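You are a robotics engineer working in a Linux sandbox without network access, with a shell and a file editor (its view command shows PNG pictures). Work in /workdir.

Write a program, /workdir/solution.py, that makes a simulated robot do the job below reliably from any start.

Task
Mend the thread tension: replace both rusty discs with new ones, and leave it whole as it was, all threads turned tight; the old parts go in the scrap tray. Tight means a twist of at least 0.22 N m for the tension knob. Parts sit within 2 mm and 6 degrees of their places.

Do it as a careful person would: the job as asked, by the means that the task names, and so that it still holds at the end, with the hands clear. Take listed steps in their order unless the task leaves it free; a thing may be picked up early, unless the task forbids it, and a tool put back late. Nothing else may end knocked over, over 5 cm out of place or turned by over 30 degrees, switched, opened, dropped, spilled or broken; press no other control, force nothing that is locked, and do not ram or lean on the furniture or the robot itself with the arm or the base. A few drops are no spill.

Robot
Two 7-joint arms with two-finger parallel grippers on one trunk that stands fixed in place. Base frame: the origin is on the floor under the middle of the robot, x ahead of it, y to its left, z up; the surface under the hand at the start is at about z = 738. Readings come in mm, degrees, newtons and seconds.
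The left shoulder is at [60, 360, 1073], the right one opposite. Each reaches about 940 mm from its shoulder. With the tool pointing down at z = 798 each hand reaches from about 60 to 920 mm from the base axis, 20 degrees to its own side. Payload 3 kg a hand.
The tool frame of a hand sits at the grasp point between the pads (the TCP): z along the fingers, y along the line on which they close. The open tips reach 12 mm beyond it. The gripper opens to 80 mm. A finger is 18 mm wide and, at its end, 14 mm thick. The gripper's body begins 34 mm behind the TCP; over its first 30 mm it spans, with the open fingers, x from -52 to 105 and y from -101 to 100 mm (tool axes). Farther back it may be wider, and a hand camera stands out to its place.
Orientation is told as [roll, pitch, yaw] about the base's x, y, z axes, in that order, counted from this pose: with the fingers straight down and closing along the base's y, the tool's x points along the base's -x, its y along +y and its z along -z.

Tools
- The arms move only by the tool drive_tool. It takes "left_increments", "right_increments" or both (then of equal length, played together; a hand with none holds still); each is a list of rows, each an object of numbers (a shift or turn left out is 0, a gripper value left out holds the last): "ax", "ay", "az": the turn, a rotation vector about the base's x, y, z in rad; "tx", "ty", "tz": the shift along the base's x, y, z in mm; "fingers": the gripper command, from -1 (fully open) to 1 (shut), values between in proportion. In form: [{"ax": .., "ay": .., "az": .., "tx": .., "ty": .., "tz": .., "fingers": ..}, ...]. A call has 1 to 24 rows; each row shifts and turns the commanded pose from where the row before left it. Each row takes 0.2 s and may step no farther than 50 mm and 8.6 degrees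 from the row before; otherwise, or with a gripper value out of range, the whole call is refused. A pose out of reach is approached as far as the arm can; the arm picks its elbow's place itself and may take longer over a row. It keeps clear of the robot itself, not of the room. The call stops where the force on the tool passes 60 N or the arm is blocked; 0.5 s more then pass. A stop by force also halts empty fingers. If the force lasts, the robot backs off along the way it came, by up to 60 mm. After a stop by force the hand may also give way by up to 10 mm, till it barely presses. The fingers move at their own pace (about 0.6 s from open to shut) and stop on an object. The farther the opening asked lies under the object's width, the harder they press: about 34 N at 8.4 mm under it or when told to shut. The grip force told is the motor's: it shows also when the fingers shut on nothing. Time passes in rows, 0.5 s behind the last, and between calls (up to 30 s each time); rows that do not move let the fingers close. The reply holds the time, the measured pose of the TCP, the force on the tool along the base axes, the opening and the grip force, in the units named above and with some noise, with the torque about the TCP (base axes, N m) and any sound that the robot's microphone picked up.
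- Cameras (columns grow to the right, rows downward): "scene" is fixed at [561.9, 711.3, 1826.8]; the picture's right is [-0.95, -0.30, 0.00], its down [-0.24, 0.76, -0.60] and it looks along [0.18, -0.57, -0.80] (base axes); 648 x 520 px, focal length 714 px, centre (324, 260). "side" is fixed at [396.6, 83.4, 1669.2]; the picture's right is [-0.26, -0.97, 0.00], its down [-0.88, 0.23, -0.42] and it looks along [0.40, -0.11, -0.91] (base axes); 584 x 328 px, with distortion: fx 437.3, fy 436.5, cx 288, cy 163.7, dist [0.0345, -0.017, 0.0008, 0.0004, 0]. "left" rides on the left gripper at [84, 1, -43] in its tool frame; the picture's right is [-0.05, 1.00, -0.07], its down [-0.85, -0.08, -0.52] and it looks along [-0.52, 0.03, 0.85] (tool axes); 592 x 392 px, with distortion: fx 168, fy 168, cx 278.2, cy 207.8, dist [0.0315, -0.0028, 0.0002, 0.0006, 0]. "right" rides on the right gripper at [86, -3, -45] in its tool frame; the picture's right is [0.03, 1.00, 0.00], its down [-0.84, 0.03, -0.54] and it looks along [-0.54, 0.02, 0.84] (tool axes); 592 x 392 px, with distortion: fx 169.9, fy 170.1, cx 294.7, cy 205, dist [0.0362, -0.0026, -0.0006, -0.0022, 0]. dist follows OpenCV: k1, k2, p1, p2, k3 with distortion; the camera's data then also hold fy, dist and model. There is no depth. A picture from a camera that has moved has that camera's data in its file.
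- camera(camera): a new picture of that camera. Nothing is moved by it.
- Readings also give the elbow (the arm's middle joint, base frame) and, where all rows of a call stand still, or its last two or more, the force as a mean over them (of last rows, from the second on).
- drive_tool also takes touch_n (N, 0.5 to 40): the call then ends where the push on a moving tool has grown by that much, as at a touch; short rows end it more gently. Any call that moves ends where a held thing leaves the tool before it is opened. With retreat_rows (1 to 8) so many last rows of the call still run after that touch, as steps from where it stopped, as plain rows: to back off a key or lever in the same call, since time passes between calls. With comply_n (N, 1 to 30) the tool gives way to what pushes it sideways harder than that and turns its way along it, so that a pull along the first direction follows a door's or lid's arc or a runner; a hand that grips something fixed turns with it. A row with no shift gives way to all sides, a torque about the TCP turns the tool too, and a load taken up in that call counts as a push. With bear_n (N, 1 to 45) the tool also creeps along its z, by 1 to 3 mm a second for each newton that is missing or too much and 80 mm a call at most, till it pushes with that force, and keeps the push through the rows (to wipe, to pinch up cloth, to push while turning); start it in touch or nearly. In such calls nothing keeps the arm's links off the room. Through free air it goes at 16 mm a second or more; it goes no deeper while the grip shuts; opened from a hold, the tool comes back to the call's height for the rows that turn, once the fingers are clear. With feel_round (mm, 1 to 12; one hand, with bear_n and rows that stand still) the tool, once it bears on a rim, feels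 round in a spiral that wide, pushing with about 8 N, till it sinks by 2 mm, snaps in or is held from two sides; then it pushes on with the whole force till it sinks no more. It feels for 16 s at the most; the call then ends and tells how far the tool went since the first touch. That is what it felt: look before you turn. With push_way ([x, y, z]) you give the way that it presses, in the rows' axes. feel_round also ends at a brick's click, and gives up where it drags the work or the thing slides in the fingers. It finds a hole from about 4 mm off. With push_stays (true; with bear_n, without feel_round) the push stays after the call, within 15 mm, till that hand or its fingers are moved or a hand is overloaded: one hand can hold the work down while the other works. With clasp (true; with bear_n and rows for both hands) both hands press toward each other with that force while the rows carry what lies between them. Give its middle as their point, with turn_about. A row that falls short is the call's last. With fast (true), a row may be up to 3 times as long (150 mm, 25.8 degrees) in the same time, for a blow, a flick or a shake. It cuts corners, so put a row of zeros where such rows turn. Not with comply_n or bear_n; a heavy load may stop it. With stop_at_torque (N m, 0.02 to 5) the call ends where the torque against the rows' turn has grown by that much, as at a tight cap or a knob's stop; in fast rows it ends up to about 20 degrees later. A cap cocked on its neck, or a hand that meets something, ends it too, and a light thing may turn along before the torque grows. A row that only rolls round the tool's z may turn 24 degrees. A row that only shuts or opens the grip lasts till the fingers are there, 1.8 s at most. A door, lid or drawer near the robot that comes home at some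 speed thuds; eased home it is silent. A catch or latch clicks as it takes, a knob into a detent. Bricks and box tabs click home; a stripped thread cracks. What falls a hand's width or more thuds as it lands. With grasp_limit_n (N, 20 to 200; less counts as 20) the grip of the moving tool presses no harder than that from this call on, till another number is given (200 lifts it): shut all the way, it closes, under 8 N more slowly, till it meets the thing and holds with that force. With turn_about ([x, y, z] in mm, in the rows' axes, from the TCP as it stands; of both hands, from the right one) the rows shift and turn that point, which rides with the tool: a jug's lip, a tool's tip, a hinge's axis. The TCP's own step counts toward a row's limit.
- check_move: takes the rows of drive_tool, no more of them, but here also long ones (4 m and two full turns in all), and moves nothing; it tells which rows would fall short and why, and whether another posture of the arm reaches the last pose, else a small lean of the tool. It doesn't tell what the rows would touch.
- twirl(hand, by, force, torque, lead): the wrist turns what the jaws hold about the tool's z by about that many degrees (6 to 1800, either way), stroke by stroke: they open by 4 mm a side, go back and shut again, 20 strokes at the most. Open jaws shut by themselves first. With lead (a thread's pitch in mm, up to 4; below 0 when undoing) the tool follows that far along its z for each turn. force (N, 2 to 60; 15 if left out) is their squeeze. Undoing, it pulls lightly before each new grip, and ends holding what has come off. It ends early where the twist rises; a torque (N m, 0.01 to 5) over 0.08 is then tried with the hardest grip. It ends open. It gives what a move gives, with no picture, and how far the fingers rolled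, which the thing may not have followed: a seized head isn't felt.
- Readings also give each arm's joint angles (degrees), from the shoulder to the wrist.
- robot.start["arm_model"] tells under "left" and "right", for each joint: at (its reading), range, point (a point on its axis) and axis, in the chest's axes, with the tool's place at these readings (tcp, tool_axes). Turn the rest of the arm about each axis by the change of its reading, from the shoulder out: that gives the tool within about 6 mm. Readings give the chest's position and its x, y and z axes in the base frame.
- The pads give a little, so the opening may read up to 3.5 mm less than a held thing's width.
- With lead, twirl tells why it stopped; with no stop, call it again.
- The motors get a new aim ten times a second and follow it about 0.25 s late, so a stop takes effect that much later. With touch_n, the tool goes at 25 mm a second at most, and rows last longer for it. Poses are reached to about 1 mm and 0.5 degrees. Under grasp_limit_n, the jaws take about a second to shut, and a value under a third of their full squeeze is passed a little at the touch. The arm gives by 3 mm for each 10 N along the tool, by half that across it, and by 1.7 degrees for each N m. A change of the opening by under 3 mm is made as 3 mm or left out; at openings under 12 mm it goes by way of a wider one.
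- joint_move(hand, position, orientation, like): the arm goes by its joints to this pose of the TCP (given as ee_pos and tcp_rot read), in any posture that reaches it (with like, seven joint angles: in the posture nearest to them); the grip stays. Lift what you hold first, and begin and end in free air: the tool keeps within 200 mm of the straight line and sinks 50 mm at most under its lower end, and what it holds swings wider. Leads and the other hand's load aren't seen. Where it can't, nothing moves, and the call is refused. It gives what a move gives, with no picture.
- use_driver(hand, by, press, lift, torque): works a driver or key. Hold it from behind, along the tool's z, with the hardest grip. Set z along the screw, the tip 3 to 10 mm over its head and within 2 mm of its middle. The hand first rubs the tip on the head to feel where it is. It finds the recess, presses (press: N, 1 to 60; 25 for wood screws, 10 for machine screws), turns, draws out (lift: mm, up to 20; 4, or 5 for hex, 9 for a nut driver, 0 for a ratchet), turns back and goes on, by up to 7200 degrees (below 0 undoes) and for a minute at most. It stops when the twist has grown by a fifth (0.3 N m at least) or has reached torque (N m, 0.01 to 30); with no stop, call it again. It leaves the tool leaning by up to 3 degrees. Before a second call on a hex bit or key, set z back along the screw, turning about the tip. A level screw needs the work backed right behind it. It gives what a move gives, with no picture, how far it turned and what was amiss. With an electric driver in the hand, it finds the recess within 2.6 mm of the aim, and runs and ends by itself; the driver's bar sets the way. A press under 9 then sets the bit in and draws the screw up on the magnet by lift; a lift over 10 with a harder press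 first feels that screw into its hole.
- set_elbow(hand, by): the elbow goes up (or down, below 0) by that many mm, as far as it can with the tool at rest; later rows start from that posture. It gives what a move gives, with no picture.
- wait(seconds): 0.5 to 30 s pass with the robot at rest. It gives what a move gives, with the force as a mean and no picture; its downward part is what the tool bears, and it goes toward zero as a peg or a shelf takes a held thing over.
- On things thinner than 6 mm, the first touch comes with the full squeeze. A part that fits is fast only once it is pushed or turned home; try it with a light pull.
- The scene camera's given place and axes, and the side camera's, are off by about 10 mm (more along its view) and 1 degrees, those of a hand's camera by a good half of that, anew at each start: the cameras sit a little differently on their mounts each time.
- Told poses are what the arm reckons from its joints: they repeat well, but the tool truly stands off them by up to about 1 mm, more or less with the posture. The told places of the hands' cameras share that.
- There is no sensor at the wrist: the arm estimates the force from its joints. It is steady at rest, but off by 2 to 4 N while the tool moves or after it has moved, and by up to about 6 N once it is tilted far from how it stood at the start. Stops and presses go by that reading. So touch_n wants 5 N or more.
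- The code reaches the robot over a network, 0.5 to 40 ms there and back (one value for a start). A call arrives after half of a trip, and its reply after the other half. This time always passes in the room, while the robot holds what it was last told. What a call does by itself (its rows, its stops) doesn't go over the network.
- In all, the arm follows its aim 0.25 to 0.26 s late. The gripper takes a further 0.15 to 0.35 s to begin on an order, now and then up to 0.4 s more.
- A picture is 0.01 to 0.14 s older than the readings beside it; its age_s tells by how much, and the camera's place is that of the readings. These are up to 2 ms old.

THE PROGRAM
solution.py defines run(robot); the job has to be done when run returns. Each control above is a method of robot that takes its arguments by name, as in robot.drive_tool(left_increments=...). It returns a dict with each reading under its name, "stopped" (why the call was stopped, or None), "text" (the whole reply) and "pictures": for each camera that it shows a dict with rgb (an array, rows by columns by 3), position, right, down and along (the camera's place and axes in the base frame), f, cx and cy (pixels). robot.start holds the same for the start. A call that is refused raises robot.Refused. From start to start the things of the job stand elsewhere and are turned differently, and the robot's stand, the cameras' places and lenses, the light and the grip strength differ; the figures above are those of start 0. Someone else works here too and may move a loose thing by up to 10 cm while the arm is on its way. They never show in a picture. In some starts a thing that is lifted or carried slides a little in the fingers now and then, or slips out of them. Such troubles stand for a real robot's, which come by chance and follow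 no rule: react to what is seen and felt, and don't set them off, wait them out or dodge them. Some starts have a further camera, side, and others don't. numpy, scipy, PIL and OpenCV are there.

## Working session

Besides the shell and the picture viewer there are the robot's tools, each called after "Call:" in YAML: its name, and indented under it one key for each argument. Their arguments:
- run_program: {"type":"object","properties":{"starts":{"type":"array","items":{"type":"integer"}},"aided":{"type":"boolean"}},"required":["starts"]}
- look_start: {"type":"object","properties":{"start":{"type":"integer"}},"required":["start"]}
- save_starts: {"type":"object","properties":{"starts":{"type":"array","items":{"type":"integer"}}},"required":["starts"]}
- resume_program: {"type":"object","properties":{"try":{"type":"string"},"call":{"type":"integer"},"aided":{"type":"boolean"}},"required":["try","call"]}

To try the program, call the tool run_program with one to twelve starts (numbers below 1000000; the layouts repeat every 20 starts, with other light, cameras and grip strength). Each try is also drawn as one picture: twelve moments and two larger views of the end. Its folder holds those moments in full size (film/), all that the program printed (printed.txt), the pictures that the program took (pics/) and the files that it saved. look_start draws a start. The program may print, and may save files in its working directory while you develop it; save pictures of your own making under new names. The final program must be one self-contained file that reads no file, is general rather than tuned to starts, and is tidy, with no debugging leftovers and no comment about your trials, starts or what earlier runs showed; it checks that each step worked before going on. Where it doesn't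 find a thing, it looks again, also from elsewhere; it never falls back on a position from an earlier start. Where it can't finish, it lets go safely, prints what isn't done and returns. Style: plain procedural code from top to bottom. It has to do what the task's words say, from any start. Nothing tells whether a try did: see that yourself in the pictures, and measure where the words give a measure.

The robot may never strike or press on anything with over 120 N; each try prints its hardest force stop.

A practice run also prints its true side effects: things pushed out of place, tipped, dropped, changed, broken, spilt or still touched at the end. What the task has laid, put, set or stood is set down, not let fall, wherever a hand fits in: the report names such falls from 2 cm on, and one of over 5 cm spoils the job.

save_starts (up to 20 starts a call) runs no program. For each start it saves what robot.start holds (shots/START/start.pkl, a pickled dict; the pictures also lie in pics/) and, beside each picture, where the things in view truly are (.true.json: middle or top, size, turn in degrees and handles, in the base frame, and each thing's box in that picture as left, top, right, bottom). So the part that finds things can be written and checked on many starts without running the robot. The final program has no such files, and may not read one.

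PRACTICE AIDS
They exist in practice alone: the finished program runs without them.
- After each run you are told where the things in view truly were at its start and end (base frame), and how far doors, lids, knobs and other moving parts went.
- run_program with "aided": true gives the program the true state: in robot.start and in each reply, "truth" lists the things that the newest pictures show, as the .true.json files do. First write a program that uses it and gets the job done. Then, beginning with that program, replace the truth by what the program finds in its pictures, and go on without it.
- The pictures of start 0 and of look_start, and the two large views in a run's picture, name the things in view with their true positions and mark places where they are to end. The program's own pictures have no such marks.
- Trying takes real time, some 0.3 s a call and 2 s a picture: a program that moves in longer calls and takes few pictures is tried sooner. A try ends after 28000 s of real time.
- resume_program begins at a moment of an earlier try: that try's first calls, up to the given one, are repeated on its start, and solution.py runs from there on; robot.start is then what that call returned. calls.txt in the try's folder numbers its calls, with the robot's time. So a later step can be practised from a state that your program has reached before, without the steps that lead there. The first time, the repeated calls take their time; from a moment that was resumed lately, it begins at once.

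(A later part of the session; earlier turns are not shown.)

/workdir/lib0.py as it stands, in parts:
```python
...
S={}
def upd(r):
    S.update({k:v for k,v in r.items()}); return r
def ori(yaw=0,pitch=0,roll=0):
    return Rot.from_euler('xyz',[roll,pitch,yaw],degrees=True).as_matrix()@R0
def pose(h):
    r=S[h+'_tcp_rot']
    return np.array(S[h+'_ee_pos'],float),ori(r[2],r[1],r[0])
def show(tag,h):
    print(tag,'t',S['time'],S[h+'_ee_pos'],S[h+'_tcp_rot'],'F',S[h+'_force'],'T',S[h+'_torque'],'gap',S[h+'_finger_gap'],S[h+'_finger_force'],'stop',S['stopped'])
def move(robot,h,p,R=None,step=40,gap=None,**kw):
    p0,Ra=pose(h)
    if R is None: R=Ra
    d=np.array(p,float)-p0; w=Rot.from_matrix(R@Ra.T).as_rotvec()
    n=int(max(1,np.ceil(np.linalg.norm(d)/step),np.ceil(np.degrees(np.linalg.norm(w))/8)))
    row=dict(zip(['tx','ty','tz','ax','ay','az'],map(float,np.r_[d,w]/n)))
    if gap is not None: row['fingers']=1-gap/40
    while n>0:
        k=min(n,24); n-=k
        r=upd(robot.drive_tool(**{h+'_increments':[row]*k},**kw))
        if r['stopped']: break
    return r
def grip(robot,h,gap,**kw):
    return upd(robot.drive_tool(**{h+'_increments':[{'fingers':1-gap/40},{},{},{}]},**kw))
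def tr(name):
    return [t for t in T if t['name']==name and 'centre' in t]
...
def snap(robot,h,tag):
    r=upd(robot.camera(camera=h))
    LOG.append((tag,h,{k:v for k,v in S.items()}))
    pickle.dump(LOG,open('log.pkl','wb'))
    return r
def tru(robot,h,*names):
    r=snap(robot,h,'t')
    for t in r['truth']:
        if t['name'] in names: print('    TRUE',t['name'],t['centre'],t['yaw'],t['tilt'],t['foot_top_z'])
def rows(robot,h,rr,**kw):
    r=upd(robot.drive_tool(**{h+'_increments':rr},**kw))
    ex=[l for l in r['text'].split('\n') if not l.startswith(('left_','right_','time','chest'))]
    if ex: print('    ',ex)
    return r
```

```bash
cd /workdir; grep -v "joints allow\|spring" runs/003_start0/printed.txt | cut -c1-200
```

```text
at t 4.3 [770.1, 15.0, 845.1] [0.3, 0.2, -60.4] F [-0.8, -0.4, 0.8] T [0.11, -0.08, 0.02] gap 50.0 0.1 stop None
grip t 6.0 [770.3, 14.5, 845.3] [0.1, -0.2, -60.4] F [0.5, -1.8, -0.4] T [0.15, -0.13, -0.03] gap 28.1 33.7 stop None
turned t 8.7 [770.7, 13.4, 845.8] [0.1, 0.0, 119.7] F [1.9, -1.9, 0.3] T [-0.15, -0.16, 0.0] gap 28.1 34.1 stop None
pull t 10.0 [770.7, 13.4, 845.8] [0.3, 0.0, 119.6] F [5.1, -1.7, -2.1] T [-0.12, 0.03, -0.04] gap 28.1 33.6 stop None
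    TRUE tension knob [770.0, 15.0, 842.0] -112.0 0 [831.0, 853.0]
open t 13.1 [770.8, 13.4, 845.8] [0.4, -0.1, 119.6] F [-1.6, 0.8, 0.7] T [-0.02, -0.18, 0.0] gap 44.1 0.1 stop None
back t 15.4 [770.3, 14.9, 846.6] [0.0, 0.0, -60.5] F [-1.0, 0.5, -0.4] T [0.01, -0.17, 0.01] gap 44.1 0.0 stop None
grip t 17.1 [769.8, 14.5, 846.6] [-0.2, 0.0, -60.4] F [-0.8, -0.7, 0.5] T [0.04, -0.05, -0.06] gap 27.9 33.9 stop None
turned t 19.8 [770.9, 13.1, 846.9] [0.0, 0.2, 119.9] F [-2.3, -3.0, 0.3] T [-0.05, -0.18, 0.03] gap 27.9 33.8 stop None
pull t 21.1 [770.9, 13.1, 846.9] [0.0, 0.2, 119.9] F [-2.3, -3.2, -2.5] T [0.0, -0.22, -0.02] gap 27.9 34.1 stop None
    TRUE tension knob [770.0, 15.0, 842.0] 69.0 0 [831.0, 853.0]
open t 23.9 [770.9, 13.0, 846.9] [0.0, 0.2, 120.1] F [-0.7, 1.2, 0.3] T [-0.08, -0.19, 0.05] gap 43.9 0.0 stop None
back t 26.2 [770.3, 15.0, 847.1] [0.2, 0.0, -60.5] F [-1.2, 0.6, 1.0] T [0.0, -0.16, 0.01] gap 43.9 0.0 stop None
grip t 27.9 [770.0, 14.9, 846.9] [0.1, 0.0, -60.5] F [-3.4, -1.3, 0.1] T [0.06, -0.1, -0.02] gap 27.9 34.3 stop None
turned t 30.6 [771.2, 12.7, 847.3] [0.2, 0.2, 120.0] F [-3.1, -3.8, 0.8] T [-0.02, -0.06, 0.08] gap 27.7 33.5 stop None
pull t 32.0 [771.2, 12.7, 847.3] [0.2, 0.2, 119.9] F [-2.8, -3.3, -2.1] T [-0.04, -0.14, 0.06] gap 27.7 34.1 stop None
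    TRUE tension knob [770.0, 15.0, 843.0] -109.0 0 [832.0, 854.0]
open t 34.8 [771.2, 12.7, 847.3] [0.2, 0.3, 120.1] F [-0.8, 0.8, -0.4] T [-0.03, -0.04, -0.03] gap 43.9 0.1 stop None
back t 37.1 [770.2, 14.7, 848.5] [0.1, 0.1, -60.7] F [-1.1, 1.2, -0.6] T [-0.12, -0.17, -0.09] gap 43.9 0.0 stop None
grip t 38.8 [769.8, 14.6, 848.2] [0.1, 0.1, -60.3] F [1.6, 2.5, -0.4] T [-0.15, 0.0, -0.11] gap 27.7 33.8 stop None
turned t 41.5 [771.0, 12.9, 848.5] [-0.1, 0.2, 119.9] F [-3.9, -4.4, -0.8] T [-0.08, -0.15, -0.03] gap 27.7 33.7 stop None
pull t 42.8 [771.0, 12.9, 848.5] [-0.2, 0.2, 119.9] F [-5.7, -5.4, -3.3] T [-0.01, -0.26, -0.08] gap 27.7 33.9 stop None
    TRUE tension knob [770.0, 15.0, 843.0] 72.0 0 [832.0, 854.0]
open t 46.1 [770.9, 12.9, 848.5] [-0.2, 0.1, 120.2] F [-1.2, 0.3, -0.7] T [-0.1, -0.08, -0.04] gap 43.7 0.1 stop None
back t 48.4 [770.4, 15.7, 849.4] [0.0, 0.2, -60.8] F [-0.6, 0.3, -0.5] T [-0.01, -0.18, -0.11] gap 43.7 0.0 stop None
grip t 50.1 [769.9, 14.9, 849.0] [-0.1, 0.2, -60.0] F [0.6, -0.2, 0.4] T [0.03, 0.09, 0.01] gap 27.7 34.2 stop None
turned t 52.8 [771.1, 12.9, 849.5] [0.1, 0.1, 119.8] F [-2.3, -5.0, 0.0] T [-0.24, -0.27, -0.07] gap 27.7 33.8 stop None
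pull t 54.1 [771.1, 12.9, 849.5] [0.3, 0.1, 119.8] F [5.5, 0.8, -4.4] T [-0.34, -0.14, -0.12] gap 27.7 34.2 stop None
    TRUE tension knob [770.0, 15.0, 844.0] -107.0 0 [833.0, 855.0]
open t 57.0 [771.1, 12.9, 849.5] [0.3, 0.2, 120.0] F [-1.4, 0.5, 0.6] T [-0.05, -0.26, -0.08] gap 43.7 0.1 stop None
back t 59.3 [770.2, 16.0, 849.8] [0.2, -0.1, -60.6] F [-1.1, 0.0, 0.4] T [0.08, -0.19, -0.01] gap 43.7 0.1 stop None
grip t 61.0 [769.9, 15.0, 849.8] [0.1, 0.0, -60.3] F [-0.4, -0.3, 0.5] T [0.04, -0.08, -0.12] gap 27.7 33.5 stop None
turned t 63.7 [771.1, 12.8, 850.1] [0.2, 0.3, 120.2] F [-2.9, -6.1, -0.6] T [0.07, -0.24, -0.08] gap 27.7 34.1 stop None
pull t 65.0 [771.1, 12.8, 850.1] [0.2, 0.4, 120.1] F [-1.4, -4.8, -2.2] T [0.02, -0.27, -0.1] gap 27.6 34.1 stop None
    TRUE tension knob [770.0, 15.0, 844.0] 74.0 0 [833.0, 855.0]
open t 68.0 [771.1, 12.8, 850.1] [0.2, 0.4, 120.3] F [-2.0, 0.4, -0.5] T [0.08, -0.23, -0.08] gap 43.5 0.0 stop None
back t 70.3 [770.3, 14.7, 850.9] [0.1, 0.1, -60.7] F [-1.0, -0.3, 0.3] T [0.05, -0.25, 0.06] gap 43.5 0.0 stop None
grip t 72.2 [769.9, 14.8, 851.3] [0.0, 0.1, -60.3] F [-4.8, -2.0, 1.5] T [0.04, -0.26, 0.04] gap 27.6 34.4 stop None
turned t 74.9 [771.1, 12.9, 851.7] [0.1, 0.2, 119.9] F [-1.6, -2.5, -0.1] T [-0.23, -0.07, -0.05] gap 27.6 34.2 stop None
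pull t 76.2 [771.1, 12.9, 851.7] [0.1, 0.1, 119.8] F [-0.4, -1.9, -2.7] T [-0.2, -0.1, -0.07] gap 27.6 34.1 stop None
    TRUE tension knob [770.0, 15.0, 845.0] -105.0 0 [834.0, 855.0]
open t 78.7 [770.5, 14.9, 851.7] [0.1, 0.1, 119.8] F [0.1, -0.2, 0.6] T [0.11, 0.03, -0.09] gap 43.5 0.0 stop None
back t 81.2 [770.1, 15.3, 852.0] [0.1, 0.1, -60.5] F [-1.2, 0.5, 0.1] T [0.1, -0.09, -0.04] gap 43.5 0.1 stop None
grip t 82.9 [769.7, 14.9, 851.5] [0.0, 0.1, -60.5] F [-3.5, -1.6, 1.5] T [0.18, -0.07, -0.04] gap 27.6 34.0 stop None
turned t 85.6 [771.2, 12.5, 851.9] [0.1, 0.3, 119.8] F [-2.8, -5.0, -0.8] T [0.01, -0.08, -0.08] gap 27.6 34.3 stop None
pull t 86.9 [771.2, 12.5, 851.9] [0.2, 0.3, 119.8] F [-2.7, -5.3, -4.3] T [0.07, -0.17, -0.07] gap 27.6 34.3 stop None
    TRUE tension knob [770.0, 15.0, 845.0] 75.0 0 [834.0, 856.0]
open t 89.6 [771.2, 12.4, 851.8] [0.1, 0.3, 119.8] F [-1.3, 0.7, -0.7] T [0.01, -0.07, -0.09] gap 43.5 0.0 stop None
back t 91.9 [770.5, 14.8, 853.5] [0.2, 0.1, -60.6] F [0.1, 1.1, -0.6] T [-0.01, -0.05, -0.13] gap 43.5 0.1 stop None
grip t 93.6 [770.1, 14.5, 853.1] [0.1, 0.1, -60.2] F [-1.3, 0.4, 0.0] T [0.06, -0.07, -0.06] gap 27.6 33.1 stop None
turned t 96.3 [770.8, 13.1, 853.5] [0.2, 0.3, 120.0] F [-2.1, -4.1, 0.7] T [-0.03, -0.09, -0.05] gap 27.6 33.8 stop None
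pull t 97.6 [770.8, 13.1, 853.5] [0.2, 0.3, 120.0] F [-1.1, -3.1, -2.3] T [-0.03, -0.14, -0.05] gap 27.6 33.3 stop None
    TRUE tension knob [770.0, 15.0, 846.0] -105.0 0 [835.0, 856.0]
open t 100.5 [770.8, 13.1, 853.5] [0.2, 0.3, 120.3] F [-0.6, 0.3, -0.1] T [0.09, -0.09, -0.07] gap 43.5 0.0 stop None
back t 102.8 [770.1, 15.6, 853.7] [0.3, -0.1, -60.9] F [-1.1, -0.4, -1.3] T [0.03, -0.16, 0.04] gap 43.5 0.0 stop None
grip t 104.5 [769.6, 15.1, 853.4] [0.2, -0.1, -60.4] F [-0.6, 0.3, 0.4] T [-0.09, -0.07, -0.05] gap 27.6 34.5 stop None
turned t 107.2 [771.2, 12.6, 853.6] [0.1, 0.3, 119.7] F [-2.2, -5.6, 0.0] T [-0.07, -0.29, -0.05] gap 27.6 34.4 stop None
pull t 108.5 [771.2, 12.7, 853.6] [0.1, 0.2, 119.7] F [-3.6, -6.1, -1.1] T [-0.02, -0.32, -0.05] gap 27.6 34.8 stop None
    TRUE tension knob [770.0, 15.0, 846.0] 75.0 0 [835.0, 857.0]
g t 109.5 [771.2, 12.7, 853.6] [0.1, 0.2, 119.8] F [-1.7, -1.9, -0.2] T [0.02, -0.25, -0.03] gap 27.6 34.6 stop stopped in row 1 (right hand): the force on the tool changed by as much as was asked; th
    TRUE tension knob [770.0, 15.0, 846.0] 75.0 0 [835.0, 857.0]
```

```bash
cd /workdir; sed -i "s/if not l.startswith(('left_','right_','time','chest'))/if not l.startswith(('left_','right_','time','chest')) and 'joints allow' not in l/" lib0.py
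cat lib0.py > solution.py; cat >> solution.py <<'E'
def run(robot):
    global T
    upd(robot.start); T=robot.start['truth']
    h='right'
    k=np.array(tr('tension knob')[0]['centre'])
    c=k+[0,0,80]
    move(robot,h,c,ori(0),gap=50)
    def st(tag,d,n=1,still=0,**kw):
        nonlocal c
        d=np.array(d,float); c=c+d
        rows(robot,h,[dict(tx=d[0]/n,ty=d[1]/n,tz=d[2]/n)]*n+[{}]*still,**kw)
        print(tag,d,n,still,'t',S['time'],'err',np.round(pose(h)[0]-c,1),S[h+'_tcp_rot'],S[h+'_force'],S.get(h+'_mean force'),S['stopped'])
    for i in range(4): st('still',[0,0,0])
    st('still',[0,0,0],12)
    for ax in range(3):
        for sg in (1,-1):
            for i in range(6): st('s',np.eye(3)[ax]*.4*sg)
    for i in range(3):
        st('d',[0,0,-20],4); st('still',[0,0,0],3); st('u',[0,0,20],4); st('still',[0,0,0],3)
    for i in range(8): st('d',[0,0,-3],2)
    for i in range(8): st('d',[0,0,3],2)
    for i in range(4): st('dt',[0,0,-10],5,touch_n=5)
    for i in range(4): st('dt',[0,0,10],5,touch_n=5)
    for i in range(3):
        st('d',[0,-100,0],4); st('still',[0,0,0],3); st('u',[0,100,0],4); st('still',[0,0,0],3)
    for i in range(3):
        st('d',[-100,0,0],4); st('still',[0,0,0],3); st('u',[100,0,0],4); st('still',[0,0,0],3)
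    r=upd(robot.wait(seconds=3)); print(r['text'], list(r))
E
```

```text
(no output)
```

Call:
run_program:
  starts: [0]
  aided: true

```text
start 0: the program ran to its end; ended at 108 s after 103 calls; force stops 0; side effects: none; picture: runs/004_start0/film.png
truly, at the start (base frame, mm): tension disc middle [782.0, -177.0, 759.0], turned -93.0 degrees; tension disc middle [790.0, -243.0, 759.0], turned 113.0 degrees; spring cup middle [770.0, 15.0, 806.0], turned -103.0 degrees; tension spring middle [770.0, 15.0, 818.0], turned -103.0 degrees; tension knob middle [770.0, 15.0, 841.0], turned 68.0 degrees; rusty disc middle [770.0, 15.0, 796.0], turned -103.0 degrees; rusty disc middle [770.0, 15.0, 800.0], turned -103.0 degrees; scrap tray top [761.0, 198.0, 742.0], turned -133.0 degrees; peg board middle [786.0, -210.0, 751.0], turned -83.0 degrees; scrap tray middle [761.0, 198.0, 750.0], turned -133.0 degrees
truly, at the end (base frame, mm): tension disc middle [782.0, -177.0, 759.0], turned -93.0 degrees; tension disc middle [790.0, -243.0, 759.0], turned 113.0 degrees; spring cup middle [770.0, 15.0, 806.0], turned -103.0 degrees; tension spring middle [770.0, 15.0, 818.0], turned -103.0 degrees; tension knob middle [770.0, 15.0, 841.0], turned 68.0 degrees; rusty disc middle [770.0, 15.0, 796.0], turned -103.0 degrees; rusty disc middle [770.0, 15.0, 800.0], turned -103.0 degrees; scrap tray top [761.0, 198.0, 742.0], turned -133.0 degrees; scrap tray middle [761.0, 198.0, 750.0], turned -133.0 degrees; leaflet middle [1013.0, -18.0, 874.0], turned -106.0 degrees; peg board middle [786.0, -210.0, 751.0], turned -83.0 degrees
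4, 0.3, -1.9] [-1.36, 0.22, -1.87] None
d [-100.    0.    0.] 4 0 t 90.8 err [-0.1 -0.8 -0.5] [0.0, -0.2, 0.0] [-0.8, 0.2, -0.7] [-1.36, 0.22, -1.87] None
still [0. 0. 0.] 3 0 t 91.9 err [ 0.1 -0.4 -0.5] [0.0, -0.1, 0.0] [-1.1, 1.0, -0.6] [-1.01, 0.83, -0.61] None
u [100.   0.   0.] 4 0 t 93.6 err [-0.1 -0.2 -0.2] [-0.1, -0.1, 0.0] [-2.3, -0.2, 0.5] [-1.01, 0.83, -0.61] None
still [0. 0. 0.] 3 0 t 94.7 err [-0.2 -0.2 -0.6] [-0.1, -0.1, 0.0] [-1.6, -0.1, 0.6] [-1.59, -0.13, 0.59] None
d [-100.    0.    0.] 4 0 t 96.1 err [ 0.1 -0.7 -0.8] [0.0, -0.2, 0.0] [1.4, 0.3, 0.9] [-1.59, -0.13, 0.59] None
still [0. 0. 0.] 3 0 t 97.2 err [ 0.1 -0.5 -0.6] [0.0, -0.1, 0.0] [0.9, 0.8, 0.9] [1.0, 0.69, 0.97] None
u [100.   0.   0.] 4 0 t 98.5 err [-0.3 -0.5  0. ] [0.0, 0.0, 0.0] [-2.0, 0.7, 0.4] [1.0, 0.69, 0.97] None
still [0. 0. 0.] 3 0 t 99.7 err [-0.1 -0.5 -0.4] [0.0, -0.1, 0.0] [-0.8, 0.1, 0.9] [-0.88, -0.02, 0.81] None
d [-100.    0.    0.] 4 0 t 101.0 err [ 0.2 -0.8 -0.7] [0.0, -0.2, 0.0] [1.0, 1.0, -0.2] [-0.88, -0.02, 0.81] None
still [0. 0. 0.] 3 0 t 102.1 err [ 0.5 -0.7 -0.7] [0.0, -0.1, 0.0] [0.1, 0.4, 0.4] [0.03, 0.51, 0.28] None
u [100.   0.   0.] 4 0 t 103.6 err [-0.4 -0.5 -0.9] [-0.1, 0.0, 0.0] [-1.5, 1.2, 0.7] [0.03, 0.51, 0.28] None
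still [0. 0. 0.] 3 0 t 104.7 err [-0.3 -0.6 -0.6] [0.0, -0.1, 0.0] [-1.6, 1.2, 0.9] [-1.65, 1.16, 0.88] None
time: 108.2
left_ee_pos: [530.0, 199.1, 1123.5]
left_tcp_rot: [0.0, 0.0, 0.0]
left_force: [-2.2, -1.6, -0.9]
left_mean force: [-2.18, -1.5, -0.86]
left_torque: [0.22, -0.22, -0.12]
left_finger_gap: 80.0
left_finger_force: 0.0
left_joint angles: [11.8, -10.8, 6.7, 122.8, 1.3, 67.9, 17.8]
left_elbow: [78.9, 345.9, 1399.0]
right_ee_pos: [769.7, 14.4, 920.3]
right_tcp_rot: [0.0, -0.1, 0.0]
right_force: [-1.6, 1.2, 0.9]
right_mean force: [-1.65, 1.17, 0.89]
right_torque: [-0.01, -0.23, -0.14]
right_finger_gap: 50.0
right_finger_force: 0.1
right_joint angles: [25.1, 65.5, 7.3, 37.1, -6.8, 77.6, 29.6]
right_elbow: [347.1, -213.9, 1129.1]
chest position: [0.0, 0.1, 1073.0]
chest axes: [[1.0, 0.0, 0.0], [0.0, 1.0, 0.0], [0.0, 0.0, 1.0]] ['stopped', 'text', 'time', 'left_ee_pos', 'left_tcp_rot', 'left_force', 'left_mean force', 'left_torque', 'left_finger_gap', 'left_finger_force', 'left_joint angles', 'left_elbow', 'right_ee_pos', 'right_tcp_rot', 'right_force', 'right_mean force', 'right_torque', 'right_finger_gap', 'right_finger_force', 'right_joint angles', 'right_elbow', 'chest position', 'chest axes', 'truth', 'pictures']
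```

```bash
cd /workdir; cat runs/004_start0/printed.txt | cut -c1-200
```

```text
still [0. 0. 0.] 1 0 t 3.2 err [-0.2 -0.1 -0.1] [0.0, -0.1, 0.0] [-1.0, -1.3, -0.5] [-1.23, -1.05, -0.47] None
still [0. 0. 0.] 1 0 t 4.0 err [-0.2 -0.1  0. ] [0.0, -0.1, 0.0] [-1.0, -1.2, -0.5] [-1.02, -1.2, -0.52] None
still [0. 0. 0.] 1 0 t 4.7 err [-0.2 -0.1  0. ] [0.0, -0.1, 0.0] [-1.1, -1.2, -0.5] [-1.01, -1.17, -0.52] None
still [0. 0. 0.] 1 0 t 5.4 err [-0.2 -0.1  0. ] [0.0, -0.1, 0.0] [-1.0, -1.2, -0.5] [-1.0, -1.17, -0.5] None
still [0. 0. 0.] 12 0 t 8.3 err [-0.2 -0.1  0. ] [0.0, -0.1, 0.0] [-1.1, -1.2, -0.6] [-1.02, -1.17, -0.48] None
s [0.4 0.  0. ] 1 0 t 9.0 err [-0.6 -0.1  0. ] [0.0, -0.1, 0.0] [-1.0, -1.1, -0.5] [-1.02, -1.17, -0.48] None
s [0.4 0.  0. ] 1 0 t 9.7 err [ 0.4  0.4 -0.1] [0.0, -0.1, 0.0] [-0.1, -0.2, 0.3] [-1.02, -1.17, -0.48] None
s [0.4 0.  0. ] 1 0 t 10.4 err [-0.1  0.3 -0.1] [0.0, -0.1, 0.0] [0.0, -0.2, 0.3] [-1.02, -1.17, -0.48] None
s [0.4 0.  0. ] 1 0 t 11.1 err [-0.1 -0.2 -0.1] [0.0, 0.0, 0.0] [-0.2, -1.0, 1.0] [-1.02, -1.17, -0.48] None
s [0.4 0.  0. ] 1 0 t 11.8 err [-0.4 -0.4 -0.2] [-0.1, 0.0, 0.0] [0.2, -0.1, -0.9] [-1.02, -1.17, -0.48] None
s [0.4 0.  0. ] 1 0 t 12.5 err [ 0.2  0.2 -0.1] [0.0, -0.1, 0.0] [-1.3, -0.6, 0.0] [-1.02, -1.17, -0.48] None
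s [-0.4 -0.  -0. ] 1 0 t 13.2 err [-0.5 -0.3 -0.3] [-0.1, 0.0, 0.0] [-0.8, -0.9, -0.2] [-1.02, -1.17, -0.48] None
s [-0.4 -0.  -0. ] 1 0 t 13.9 err [ 0.  -0.2 -0.3] [-0.1, 0.0, 0.0] [-0.9, -0.8, -0.2] [-1.02, -1.17, -0.48] None
s [-0.4 -0.  -0. ] 1 0 t 14.6 err [ 0.4 -0.2 -0.3] [-0.1, 0.0, 0.0] [-1.0, -0.9, -0.1] [-1.02, -1.17, -0.48] None
s [-0.4 -0.  -0. ] 1 0 t 15.3 err [ 0.  -0.7 -0.6] [-0.1, 0.0, 0.0] [-1.3, 0.3, -0.3] [-1.02, -1.17, -0.48] None
s [-0.4 -0.  -0. ] 1 0 t 16.0 err [ 0.4 -0.6 -0.4] [0.0, -0.1, 0.0] [-1.2, 0.0, -0.3] [-1.02, -1.17, -0.48] None
s [-0.4 -0.  -0. ] 1 0 t 16.7 err [ 0.8 -0.6 -0.3] [0.0, -0.1, 0.0] [-1.2, 0.1, -0.4] [-1.02, -1.17, -0.48] None
s [0.  0.4 0. ] 1 0 t 17.4 err [ 0.4  0.  -0.2] [0.0, -0.1, 0.0] [-1.4, -0.1, -0.5] [-1.02, -1.17, -0.48] None
s [0.  0.4 0. ] 1 0 t 18.1 err [ 0.4 -0.5 -0.3] [0.0, -0.1, 0.0] [-1.6, -0.1, -0.4] [-1.02, -1.17, -0.48] None
s [0.  0.4 0. ] 1 0 t 18.8 err [ 0.1  0.2 -0.1] [0.0, -0.1, 0.0] [-0.2, -0.5, -0.6] [-1.02, -1.17, -0.48] None
s [0.  0.4 0. ] 1 0 t 19.6 err [ 0.  -0.4 -0.4] [0.0, -0.1, 0.0] [-0.3, -0.5, -0.6] [-1.02, -1.17, -0.48] None
s [0.  0.4 0. ] 1 0 t 20.2 err [ 0.1 -0.8 -0.4] [0.0, -0.1, 0.0] [-0.2, -0.6, -0.5] [-1.02, -1.17, -0.48] None
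s [0.  0.4 0. ] 1 0 t 21.0 err [-0.4  0.1 -0.2] [0.0, -0.1, 0.0] [-1.6, -1.2, -0.3] [-1.02, -1.17, -0.48] None
s [-0.  -0.4 -0. ] 1 0 t 21.7 err [ 0.1 -0.6 -0.3] [-0.1, 0.0, 0.0] [-0.3, 0.3, -0.9] [-1.02, -1.17, -0.48] None
s [-0.  -0.4 -0. ] 1 0 t 22.4 err [ 0.  -0.1 -0.1] [0.0, -0.1, 0.0] [-0.4, 0.3, -0.9] [-1.02, -1.17, -0.48] None
s [-0.  -0.4 -0. ] 1 0 t 23.1 err [ 0.   0.3 -0.1] [0.0, -0.1, 0.0] [-0.3, 0.2, -0.9] [-1.02, -1.17, -0.48] None
s [-0.  -0.4 -0. ] 1 0 t 23.8 err [ 0.2 -0.3 -0.5] [-0.1, 0.0, 0.0] [0.4, 1.4, 0.2] [-1.02, -1.17, -0.48] None
s [-0.  -0.4 -0. ] 1 0 t 24.5 err [ 0.2  0.2 -0.2] [0.0, -0.1, 0.0] [0.3, 1.4, 0.2] [-1.02, -1.17, -0.48] None
s [-0.  -0.4 -0. ] 1 0 t 25.2 err [ 0.2  0.6 -0.3] [0.0, -0.1, 0.0] [0.3, 1.5, 0.2] [-1.02, -1.17, -0.48] None
s [0.  0.  0.4] 1 0 t 25.9 err [ 0.2  0.6 -0.7] [-0.1, -0.1, 0.0] [0.3, 1.4, 0.3] [-1.02, -1.17, -0.48] None
s [0.  0.  0.4] 1 0 t 26.6 err [ 0.7 -0.6 -0.1] [0.0, -0.1, 0.0] [-0.4, 1.0, -1.2] [-1.02, -1.17, -0.48] None
s [0.  0.  0.4] 1 0 t 27.3 err [ 0.6 -0.5 -0.6] [-0.1, -0.1, 0.0] [-0.4, 1.0, -1.3] [-1.02, -1.17, -0.48] None
s [0.  0.  0.4] 1 0 t 28.0 err [ 0.6 -0.5 -1. ] [-0.1, -0.1, 0.0] [-0.3, 1.1, -1.1] [-1.02, -1.17, -0.48] None
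s [0.  0.  0.4] 1 0 t 28.7 err [ 0.5 -0.3 -0.2] [0.0, -0.1, 0.0] [0.3, 0.9, -1.4] [-1.02, -1.17, -0.48] None
s [0.  0.  0.4] 1 0 t 29.4 err [ 0.5 -0.4 -0.7] [0.0, -0.1, 0.0] [0.3, 0.9, -1.2] [-1.02, -1.17, -0.48] None
s [-0.  -0.  -0.4] 1 0 t 30.1 err [ 0.5 -0.4 -0.3] [0.0, -0.1, 0.0] [0.4, 0.8, -1.3] [-1.02, -1.17, -0.48] None
s [-0.  -0.  -0.4] 1 0 t 30.8 err [ 0.5 -0.4  0.1] [0.0, -0.1, 0.0] [0.3, 0.8, -1.3] [-1.02, -1.17, -0.48] None
s [-0.  -0.  -0.4] 1 0 t 31.5 err [ 0.6 -0.4 -0.6] [-0.1, 0.0, 0.0] [-0.3, 0.3, -0.7] [-1.02, -1.17, -0.48] None
s [-0.  -0.  -0.4] 1 0 t 32.2 err [ 0.6 -0.4 -0.1] [0.0, -0.1, 0.0] [-0.3, 0.3, -0.7] [-1.02, -1.17, -0.48] None
s [-0.  -0.  -0.4] 1 0 t 33.0 err [ 0.3 -0.3 -0.9] [-0.1, 0.0, 0.0] [-0.1, 1.2, -0.1] [-1.02, -1.17, -0.48] None
s [-0.  -0.  -0.4] 1 0 t 33.6 err [ 0.4 -0.2 -0.4] [0.0, -0.1, 0.0] [-0.2, 1.3, -0.1] [-1.02, -1.17, -0.48] None
d [  0.   0. -20.] 4 0 t 35.0 err [ 0.7 -0.4 -0.2] [0.0, -0.1, 0.0] [-1.2, 1.3, 1.6] [-1.02, -1.17, -0.48] None
still [0. 0. 0.] 3 0 t 36.1 err [ 0.5 -0.3 -0.2] [0.0, -0.1, 0.0] [-1.2, 1.2, 1.6] [-1.14, 1.19, 1.63] None
u [ 0.  0. 20.] 4 0 t 37.4 err [ 0.2  0.  -0.4] [0.0, -0.1, 0.0] [-1.2, 1.0, -2.1] [-1.14, 1.19, 1.63] None
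still [0. 0. 0.] 3 0 t 38.5 err [ 0.2 -0.1 -0.6] [0.0, -0.1, 0.0] [-1.2, 0.9, -2.0] [-1.16, 1.04, -2.08] None
d [  0.   0. -20.] 4 0 t 39.8 err [ 0.  -0.1  0.4] [0.0, -0.1, 0.0] [-1.2, 0.3, 1.2] [-1.16, 1.04, -2.08] None
still [0. 0. 0.] 3 0 t 40.9 err [-0.2  0.   0. ] [0.0, -0.1, 0.0] [-1.2, 0.3, 1.1] [-1.23, 0.28, 1.15] None
u [ 0.  0. 20.] 4 0 t 42.2 err [-0.2 -0.1  0.1] [0.0, -0.1, 0.0] [-0.5, 0.8, -2.5] [-1.23, 0.28, 1.15] None
still [0. 0. 0.] 3 0 t 43.3 err [-0.2 -0.2 -0.2] [0.0, -0.1, 0.0] [-0.5, 0.8, -2.4] [-0.49, 0.77, -2.43] None
d [  0.   0. -20.] 4 0 t 44.6 err [-0.2  0.1  0.3] [0.0, -0.1, 0.0] [0.3, -0.2, 1.5] [-0.49, 0.77, -2.43] None
still [0. 0. 0.] 3 0 t 45.7 err [-0.3 -0.1 -0.3] [0.0, -0.1, 0.0] [-0.2, 0.4, -0.4] [-0.18, 0.33, -0.41] None
u [ 0.  0. 20.] 4 0 t 47.0 err [-0.2  0.2 -0.7] [0.0, 0.0, 0.0] [-0.8, 0.2, -2.1] [-0.18, 0.33, -0.41] None
still [0. 0. 0.] 3 0 t 48.1 err [-0.1  0.1 -0.7] [0.0, -0.1, 0.0] [-0.7, 0.2, -2.0] [-0.76, 0.2, -1.99] None
d [ 0.  0. -3.] 2 0 t 49.0 err [-0.1 -0.1 -0.2] [-0.1, 0.0, 0.0] [0.2, 0.5, 0.2] [-0.76, 0.2, -1.99] None
d [ 0.  0. -3.] 2 0 t 49.9 err [ 0.2  0.3 -0.5] [0.0, 0.0, 0.0] [0.1, -0.1, 1.2] [-0.76, 0.2, -1.99] None
d [ 0.  0. -3.] 2 0 t 50.8 err [-0.1  0.3 -0.5] [-0.1, 0.0, 0.0] [-0.6, 1.0, 1.0] [-0.76, 0.2, -1.99] None
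d [ 0.  0. -3.] 2 0 t 51.7 err [ 0.5 -0.7  0.2] [0.0, -0.1, 0.0] [-1.3, 1.6, 1.1] [-0.76, 0.2, -1.99] None
d [ 0.  0. -3.] 2 0 t 52.6 err [-0.1 -0.3 -0.2] [-0.1, -0.1, 0.0] [-0.5, 1.0, 0.6] [-0.76, 0.2, -1.99] None
d [ 0.  0. -3.] 2 0 t 53.5 err [ 0.2 -0.2 -0.2] [0.0, -0.1, 0.0] [-0.7, -1.2, 0.5] [-0.76, 0.2, -1.99] None
d [ 0.  0. -3.] 2 0 t 54.5 err [ 0.3 -0.1 -0.1] [0.0, -0.1, 0.0] [-0.5, 0.0, 1.6] [-0.76, 0.2, -1.99] None
d [ 0.  0. -3.] 2 0 t 55.4 err [ 0.   0.  -0.6] [-0.1, 0.0, 0.0] [-0.6, -0.2, 2.4] [-0.76, 0.2, -1.99] None
d [0. 0. 3.] 2 0 t 56.3 err [ 0.  -0.1 -0.1] [0.0, -0.1, 0.0] [-0.8, 0.2, -1.0] [-0.76, 0.2, -1.99] None
d [0. 0. 3.] 2 0 t 57.2 err [ 0.1  0.1 -0.8] [0.0, -0.1, 0.0] [-0.6, 0.6, -1.8] [-0.76, 0.2, -1.99] None
d [0. 0. 3.] 2 0 t 58.1 err [-0.1  0.  -0.1] [0.0, -0.1, 0.0] [-0.5, -0.1, -2.2] [-0.76, 0.2, -1.99] None
d [0. 0. 3.] 2 0 t 59.0 err [ 0.1  0.1 -0.2] [0.0, -0.1, 0.0] [-0.8, 0.4, -1.5] [-0.76, 0.2, -1.99] None
d [0. 0. 3.] 2 0 t 59.9 err [ 0.   0.1 -0.5] [0.0, -0.1, 0.0] [-0.7, 0.2, -1.0] [-0.76, 0.2, -1.99] None
d [0. 0. 3.] 2 0 t 60.8 err [ 0.   0.4 -0.3] [0.0, -0.1, 0.0] [-0.3, 0.8, -1.8] [-0.76, 0.2, -1.99] None
d [0. 0. 3.] 2 0 t 61.7 err [-0.2 -0.1 -0.7] [0.0, -0.1, 0.0] [-0.7, 0.7, -2.3] [-0.76, 0.2, -1.99] None
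d [0. 0. 3.] 2 0 t 62.6 err [-0.1 -0.2 -0.3] [0.0, -0.1, 0.0] [0.3, 0.1, -1.4] [-0.76, 0.2, -1.99] None
dt [  0.   0. -10.] 5 0 t 64.1 err [-0.3  0.2 -0.3] [-0.1, 0.0, 0.0] [0.0, 0.2, 2.2] [-0.76, 0.2, -1.99] None
dt [  0.   0. -10.] 5 0 t 65.6 err [ 0.  -0.2 -1. ] [-0.1, 0.0, 0.0] [-1.6, 1.4, 2.3] [-0.76, 0.2, -1.99] None
dt [  0.   0. -10.] 5 0 t 67.1 err [ 0.8  0.  -0.1] [0.0, -0.1, 0.0] [-1.5, 0.7, 1.2] [-0.76, 0.2, -1.99] None
dt [  0.   0. -10.] 5 0 t 68.6 err [-0.1  0.  -0.4] [0.0, -0.1, 0.0] [-0.7, -0.1, 2.2] [-0.76, 0.2, -1.99] None
dt [ 0.  0. 10.] 5 0 t 70.1 err [-0.3  0.  -0.2] [0.0, 0.0, 0.0] [-1.5, 0.4, -2.5] [-0.76, 0.2, -1.99] None
dt [ 0.  0. 10.] 5 0 t 71.6 err [-0.1  0.1 -0.1] [0.0, -0.1, 0.0] [-0.9, -0.3, -2.2] [-0.76, 0.2, -1.99] None
dt [ 0.  0. 10.] 5 0 t 73.1 err [-0.1  0.2 -0.4] [0.0, -0.1, 0.0] [-1.4, 0.2, -2.7] [-0.76, 0.2, -1.99] None
dt [ 0.  0. 10.] 5 0 t 74.6 err [-0.1  0.2 -0.3] [0.0, -0.1, 0.0] [-0.9, -0.2, -1.0] [-0.76, 0.2, -1.99] None
d [   0. -100.    0.] 4 0 t 75.9 err [-0.3  0.3 -0.9] [0.1, -0.1, 0.0] [-1.2, 1.0, -0.5] [-0.76, 0.2, -1.99] None
still [0. 0. 0.] 3 0 t 77.0 err [ 0.2 -0.2 -0.3] [0.0, -0.1, 0.0] [-1.7, 1.3, 0.0] [-1.6, 1.33, -0.02] None
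u [  0. 100.   0.] 4 0 t 78.5 err [ 0.2 -0.2  0. ] [-0.1, -0.1, 0.0] [-0.2, 0.0, -0.5] [-1.6, 1.33, -0.02] None
still [0. 0. 0.] 3 0 t 79.6 err [ 0.2 -0.2 -0.1] [0.0, -0.1, 0.0] [-0.5, -0.4, -0.6] [-0.41, -0.49, -0.56] None
d [   0. -100.    0.] 4 0 t 80.9 err [ 0.2  0.1 -0.5] [0.1, -0.1, 0.0] [-0.1, 0.4, 0.2] [-0.41, -0.49, -0.56] None
still [0. 0. 0.] 3 0 t 82.0 err [ 0.3  0.  -0.5] [-0.1, -0.1, 0.0] [-0.4, 0.9, 0.0] [-0.41, 0.98, -0.06] None
u [  0. 100.   0.] 4 0 t 83.4 err [ 0.   0.2 -0.5] [-0.1, 0.0, 0.0] [-1.9, -0.6, 0.1] [-0.41, 0.98, -0.06] None
still [0. 0. 0.] 3 0 t 84.5 err [ 0.1 -0.1 -0.2] [0.0, -0.1, 0.0] [-2.1, -0.6, 0.0] [-2.1, -0.63, 0.09] None
d [   0. -100.    0.] 4 0 t 85.8 err [-0.2  0.6 -1.3] [0.1, 0.0, 0.0] [-0.8, 0.2, -1.1] [-2.1, -0.63, 0.09] None
still [0. 0. 0.] 3 0 t 86.9 err [ 0.2  0.2 -0.8] [0.0, -0.1, 0.0] [-0.4, 1.0, -0.8] [-0.45, 0.9, -0.79] None
u [  0. 100.   0.] 4 0 t 88.3 err [ 0.4 -0.1  0.1] [-0.1, -0.1, 0.0] [-1.5, 0.7, -1.6] [-0.45, 0.9, -0.79] None
still [0. 0. 0.] 3 0 t 89.5 err [ 0.4 -0.2 -0.2] [0.0, -0.1, 0.0] [-1.4, 0.3, -1.9] [-1.36, 0.22, -1.87] None
d [-100.    0.    0.] 4 0 t 90.8 err [-0.1 -0.8 -0.5] [0.0, -0.2, 0.0] [-0.8, 0.2, -0.7] [-1.36, 0.22, -1.87] None
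still [0. 0. 0.] 3 0 t 91.9 err [ 0.1 -0.4 -0.5] [0.0, -0.1, 0.0] [-1.1, 1.0, -0.6] [-1.01, 0.83, -0.61] None
u [100.   0.   0.] 4 0 t 93.6 err [-0.1 -0.2 -0.2] [-0.1, -0.1, 0.0] [-2.3, -0.2, 0.5] [-1.01, 0.83, -0.61] None
still [0. 0. 0.] 3 0 t 94.7 err [-0.2 -0.2 -0.6] [-0.1, -0.1, 0.0] [-1.6, -0.1, 0.6] [-1.59, -0.13, 0.59] None
d [-100.    0.    0.] 4 0 t 96.1 err [ 0.1 -0.7 -0.8] [0.0, -0.2, 0.0] [1.4, 0.3, 0.9] [-1.59, -0.13, 0.59] None
still [0. 0. 0.] 3 0 t 97.2 err [ 0.1 -0.5 -0.6] [0.0, -0.1, 0.0] [0.9, 0.8, 0.9] [1.0, 0.69, 0.97] None
u [100.   0.   0.] 4 0 t 98.5 err [-0.3 -0.5  0. ] [0.0, 0.0, 0.0] [-2.0, 0.7, 0.4] [1.0, 0.69, 0.97] None
still [0. 0. 0.] 3 0 t 99.7 err [-0.1 -0.5 -0.4] [0.0, -0.1, 0.0] [-0.8, 0.1, 0.9] [-0.88, -0.02, 0.81] None
d [-100.    0.    0.] 4 0 t 101.0 err [ 0.2 -0.8 -0.7] [0.0, -0.2, 0.0] [1.0, 1.0, -0.2] [-0.88, -0.02, 0.81] None
still [0. 0. 0.] 3 0 t 102.1 err [ 0.5 -0.7 -0.7] [0.0, -0.1, 0.0] [0.1, 0.4, 0.4] [0.03, 0.51, 0.28] None
u [100.   0.   0.] 4 0 t 103.6 err [-0.4 -0.5 -0.9] [-0.1, 0.0, 0.0] [-1.5, 1.2, 0.7] [0.03, 0.51, 0.28] None
still [0. 0. 0.] 3 0 t 104.7 err [-0.3 -0.6 -0.6] [0.0, -0.1, 0.0] [-1.6, 1.2, 0.9] [-1.65, 1.16, 0.88] None
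time: 108.2
left_ee_pos: [530.0, 199.1, 1123.5]
left_tcp_rot: [0.0, 0.0, 0.0]
left_force: [-2.2, -1.6, -0.9]
left_mean force: [-2.18, -1.5, -0.86]
left_torque: [0.22, -0.22, -0.12]
left_finger_gap: 80.0
left_finger_force: 0.0
left_joint angles: [11.8, -10.8, 6.7, 122.8, 1.3, 67.9, 17.8]
left_elbow: [78.9, 345.9, 1399.0]
right_ee_pos: [769.7, 14.4, 920.3]
right_tcp_rot: [0.0, -0.1, 0.0]
right_force: [-1.6, 1.2, 0.9]
right_mean force: [-1.65, 1.17, 0.89]
right_torque: [-0.01, -0.23, -0.14]
right_finger_gap: 50.0
right_finger_force: 0.1
right_joint angles: [25.1, 65.5, 7.3, 37.1, -6.8, 77.6, 29.6]
right_elbow: [347.1, -213.9, 1129.1]
chest position: [0.0, 0.1, 1073.0]
chest axes: [[1.0, 0.0, 0.0], [0.0, 1.0, 0.0], [0.0, 0.0, 1.0]] ['stopped', 'text', 'time', 'left_ee_pos', 'left_tcp_rot', 'left_force', 'left_mean force', 'left_torque', 'left_finger_gap', 'left_fing
```

```bash
cd /workdir; python3 - <<'E'
s=open('lib0.py').read()
a=s.index('def move('); b=s.index('def grip(')
s=s[:a]+'''CMD={}
def move(robot,h,p,R=None,step=40,gap=None,still=0,**kw):
    p0,Ra=CMD.get(h) or pose(h)
    if R is None: R=Ra
    d=np.array(p,float)-p0; w=Rot.from_matrix(R@Ra.T).as_rotvec()
    n=int(max(1,np.ceil(np.linalg.norm(d)/step),np.ceil(np.degrees(np.linalg.norm(w))/8)))
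    row=dict(zip(['tx','ty','tz','ax','ay','az'],map(float,np.r_[d,w]/n)))
    if gap is not None: row['fingers']=1-gap/40
    rr=[row]*n+[{}]*still
    while rr:
        r=rows(robot,h,rr[:24],**kw); rr=rr[24:]
        if r['stopped']: break
    return r
'''+s[b:]
s=s.replace("""    ex=[l for""","""    p,R=CMD.get(h) or P0
    for q in rr:
        p=p+[q.get(k,0) for k in ('tx','ty','tz')]; R=Rot.from_rotvec([q.get(k,0) for k in ('ax','ay','az')]).as_matrix()@R
    if r['stopped']:
        print('   STOP',r['stopped']); p=np.r_[p[:2],pose(h)[0][2]]
        if any('az' in q and abs(q['az'])>.01 for q in rr): R=ori(S[h+'_tcp_rot'][2])
    CMD[h]=(p,R)
    ex=[l for""").replace("""def rows(robot,h,rr,**kw):
""","""def rows(robot,h,rr,**kw):
    P0=pose(h)
""").replace("'stop',S['stopped'])","'cmd',np.round(CMD[h][0],1))")
open('lib0.py','w').write(s)
E
cat lib0.py > solution.py; cat >> solution.py <<'E'
def run(robot):
    global T
    upd(robot.start); T=robot.start['truth']
    h='left'
    k=np.array(tr('tension knob')[0]['centre'])
    tab=738
    move(robot,h,k+[0,0,80],ori(-90),gap=50)
    move(robot,h,k+[0,0,5],still=2); show('at',h)
    for i in range(30):
        grip(robot,h,0); a=pose(h)[0]
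        rows(robot,h,[{'az':np.radians(20),'tz':0.5/9}]*9+[{}]*2); b=pose(h)[0]
        c=CMD[h][0].copy()
        r=move(robot,h,c+[0,0,5],step=1.5,still=2)
        print(i,a,b,(a+b)/2,pose(h)[0]-b,S[h+'_force'])
        if i>8: tru(robot,h,'tension knob')
        if pose(h)[0][2]-b[2]>3.5: break
        c[:2]=((a+b)/2)[:2]
        move(robot,h,c)
        grip(robot,h,44)
        rows(robot,h,[{'az':np.radians(-20)}]*9)
    c=CMD[h][0].copy()
    def at(z,xy=None): return np.r_[c[:2] if xy is None else xy,z]
    move(robot,h,at(890),step=8); move(robot,h,at(890),ori(0)); tru(robot,h,'tension knob')
    def put(xy,z,name):
        move(robot,h,at(890,xy)); move(robot,h,at(z+12,xy)); move(robot,h,at(z-8,xy),step=2,touch_n=5); show('touch',h); tru(robot,h,name)
        grip(robot,h,46); move(robot,h,at(z+40,xy)); tru(robot,h,name); move(robot,h,at(890,xy)); move(robot,h,at(890))
    put([600,60],tab+16,'tension knob')
    move(robot,h,at(860)); snap(robot,h,'stud')
    move(robot,h,at(820),gap=30); move(robot,h,at(805),step=2,touch_n=5); show('on discs',h)
    move(robot,h,at(pose(h)[0][2]+1.5),still=2); grip(robot,h,0); show('cup',h); tru(robot,h,'spring cup')
    move(robot,h,at(890),step=8); tru(robot,h,'spring cup','tension spring','rusty disc')
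    put([600,0],tab+13,'spring cup')
    move(robot,h,at(860)); snap(robot,h,'stud')
    move(robot,h,at(830)); snap(robot,h,'stud')
    move(robot,h,at(815),step=2,touch_n=5); move(robot,h,at(780),step=2,touch_n=5); show('plate',h); snap(robot,h,'stud')
    move(robot,h,at(max(804,pose(h)[0][2]+1)),still=2); grip(robot,h,0); show('discs',h); tru(robot,h,'rusty disc')
    move(robot,h,at(862),step=8);tru(robot,h,'rusty disc')
    move(robot,h,at(890))
    put([761,198],742+10,'rusty disc')
    move(robot,h,at(860)); snap(robot,h,'stud')
    move(robot,h,at(830)); snap(robot,h,'stud')
    move(robot,h,at(890))
E
```

```text
(no output)
```

Call:
run_program:
  starts: [0]
  aided: true

```text
start 0: the program ran to its end; ended at 187 s after 124 calls; force stops 0; side effects: none; picture: runs/005_start0/film.png
truly, at the start (base frame, mm): tension disc middle [782.0, -177.0, 759.0], turned -93.0 degrees; tension disc middle [790.0, -243.0, 759.0], turned 113.0 degrees; spring cup middle [770.0, 15.0, 806.0], turned -103.0 degrees; tension spring middle [770.0, 15.0, 818.0], turned -103.0 degrees; tension knob middle [770.0, 15.0, 841.0], turned 68.0 degrees; rusty disc middle [770.0, 15.0, 796.0], turned -103.0 degrees; rusty disc middle [770.0, 15.0, 800.0], turned -103.0 degrees; scrap tray top [761.0, 198.0, 742.0], turned -133.0 degrees; peg board middle [786.0, -210.0, 751.0], turned -83.0 degrees; scrap tray middle [761.0, 198.0, 750.0], turned -133.0 degrees
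truly, at the end (base frame, mm): tension disc middle [782.0, -177.0, 759.0], turned -93.0 degrees; tension disc middle [790.0, -243.0, 759.0], turned 113.0 degrees; spring cup middle [601.0, -1.0, 742.0], turned -104.0 degrees; tension spring middle [601.0, -1.0, 754.0], turned -103.0 degrees; tension knob middle [599.0, 59.0, 749.0], turned 166.0 degrees; rusty disc middle [762.0, 197.0, 744.0], turned -103.0 degrees; rusty disc middle [762.0, 197.0, 747.0], turned -103.0 degrees; scrap tray top [761.0, 198.0, 742.0], turned -133.0 degrees; scrap tray middle [761.0, 198.0, 750.0], turned -133.0 degrees; leaflet middle [1013.0, -18.0, 874.0], turned -106.0 degrees; peg board middle [786.0, -210.0, 751.0], turned -83.0 degrees
.0, 806.0] -104.0 0 [802.0, 810.0]
    TRUE spring cup [770.0, 14.0, 881.0] -104.0 0 [877.0, 886.0]
    TRUE tension spring [770.0, 14.0, 893.0] -103.0 0 [881.0, 905.0]
    TRUE rusty disc [770.0, 14.0, 796.0] -103.0 0 [794.0, 798.0]
    TRUE rusty disc [770.0, 14.0, 800.0] -103.0 0 [798.0, 802.0]
   STOP stopped in row 10 (left hand): the force on the tool changed by as much as was asked; the commanded pose now lies on the row's line, as far along as the tool got
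     ["stopped in row 10 (left hand): the force on the tool changed by as much as was asked; the commanded pose now lies on the row's line, as far along as the tool got"]
touch t 156.7 [600.8, -1.0, 751.4] [0.1, 0.0, -0.1] F [-0.1, -1.0, -0.5] T [0.19, -0.1, -0.17] gap 24.1 33.9 cmd [600.    0.  751.4]
    TRUE spring cup [601.0, -1.0, 742.0] -104.0 0 [738.0, 747.0]
    TRUE spring cup [601.0, -1.0, 742.0] -104.0 0 [738.0, 746.0]
   STOP stopped in row 8 (left hand): the force on the tool changed by as much as was asked; the commanded pose now lies on the row's line, as far along as the tool got
     ["stopped in row 8 (left hand): the force on the tool changed by as much as was asked; the commanded pose now lies on the row's line, as far along as the tool got"]
plate t 169.0 [771.1, 13.0, 806.5] [0.1, -0.1, -0.1] F [-0.8, 0.0, 0.9] T [0.22, -0.1, -0.08] gap 46.2 0.1 cmd [770.   14.3 806.5]
discs t 171.9 [770.4, 13.6, 807.6] [0.1, 0.0, -0.1] F [-0.2, 0.6, 0.1] T [0.29, -0.12, -0.1] gap 29.3 33.8 cmd [770.   14.3 807.5]
    TRUE rusty disc [770.0, 14.0, 796.0] -103.0 0 [794.0, 798.0]
    TRUE rusty disc [770.0, 14.0, 800.0] -103.0 0 [798.0, 802.0]
    TRUE rusty disc [770.0, 14.0, 851.0] -103.0 0 [850.0, 853.0]
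    TRUE rusty disc [770.0, 14.0, 855.0] -103.0 0 [853.0, 857.0]
   STOP stopped in row 7 (left hand): the force on the tool changed by as much as was asked; the commanded pose now lies on the row's line, as far along as the tool got
     ["stopped in row 7 (left hand): the force on the tool changed by as much as was asked; the commanded pose now lies on the row's line, as far along as the tool got"]
touch t 179.5 [761.6, 196.7, 754.7] [0.1, -0.1, -0.1] F [0.0, 0.9, 0.2] T [0.09, -0.09, -0.08] gap 29.3 33.6 cmd [761.  198.  754.7]
    TRUE rusty disc [762.0, 197.0, 744.0] -103.0 0 [742.0, 746.0]
    TRUE rusty disc [762.0, 197.0, 747.0] -103.0 0 [745.0, 749.0]
    TRUE rusty disc [762.0, 197.0, 744.0] -103.0 0 [742.0, 746.0]
    TRUE rusty disc [762.0, 197.0, 747.0] -103.0 0 [745.0, 749.0]
```

Call:
save_starts:
  starts: [20,21,22,23,24,25,26,27,28,29,30,31,32,33,34,35,36,37,38,39]

```text
shots/20: start.pkl, pics/000_scene.true.json, pics/000_right.true.json, pics/000_left.true.json, pics/000_side.true.json
shots/21: start.pkl, pics/000_scene.true.json, pics/000_right.true.json, pics/000_left.true.json, pics/000_side.true.json
shots/22: start.pkl, pics/000_scene.true.json, pics/000_right.true.json, pics/000_left.true.json, pics/000_side.true.json
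shots/23: start.pkl, pics/000_scene.true.json, pics/000_right.true.json, pics/000_left.true.json, pics/000_side.true.json
shots/24: start.pkl, pics/000_scene.true.json, pics/000_right.true.json, pics/000_left.true.json, pics/000_side.true.json
shots/25: start.pkl, pics/000_scene.true.json, pics/000_right.true.json, pics/000_left.true.json, pics/000_side.true.json
shots/26: start.pkl, pics/000_scene.true.json, pics/000_right.true.json, pics/000_left.true.json, pics/000_side.true.json
shots/27: start.pkl, pics/000_scene.true.json, pics/000_right.true.json, pics/000_left.true.json, pics/000_side.true.json
shots/28: start.pkl, pics/000_scene.true.json, pics/000_right.true.json, pics/000_left.true.json, pics/000_side.true.json
shots/29: start.pkl, pics/000_scene.true.json, pics/000_right.true.json, pics/000_left.true.json, pics/000_side.true.json
shots/30: start.pkl, pics/000_scene.true.json, pics/000_right.true.json, pics/000_left.true.json, pics/000_side.true.json
shots/31: start.pkl, pics/000_scene.true.json, pics/000_right.true.json, pics/000_left.true.json, pics/000_side.true.json
shots/32: start.pkl, pics/000_scene.true.json, pics/000_right.true.json, pics/000_left.true.json, pics/000_side.true.json
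shots/33: start.pkl, pics/000_scene.true.json, pics/000_right.true.json, pics/000_left.true.json, pics/000_side.true.json
shots/34: start.pkl, pics/000_scene.true.json, pics/000_right.true.json, pics/000_left.true.json, pics/000_side.true.json
shots/35: start.pkl, pics/000_scene.true.json, pics/000_right.true.json, pics/000_left.true.json, pics/000_side.true.json
shots/36: start.pkl, pics/000_scene.true.json, pics/000_right.true.json, pics/000_left.true.json, pics/000_side.true.json
shots/37: start.pkl, pics/000_scene.true.json, pics/000_right.true.json, pics/000_left.true.json, pics/000_side.true.json
shots/38: start.pkl, pics/000_scene.true.json, pics/000_right.true.json, pics/000_left.true.json, pics/000_side.true.json
shots/39: start.pkl, pics/000_scene.true.json, pics/000_right.true.json, pics/000_left.true.json, pics/000_side.true.json
```

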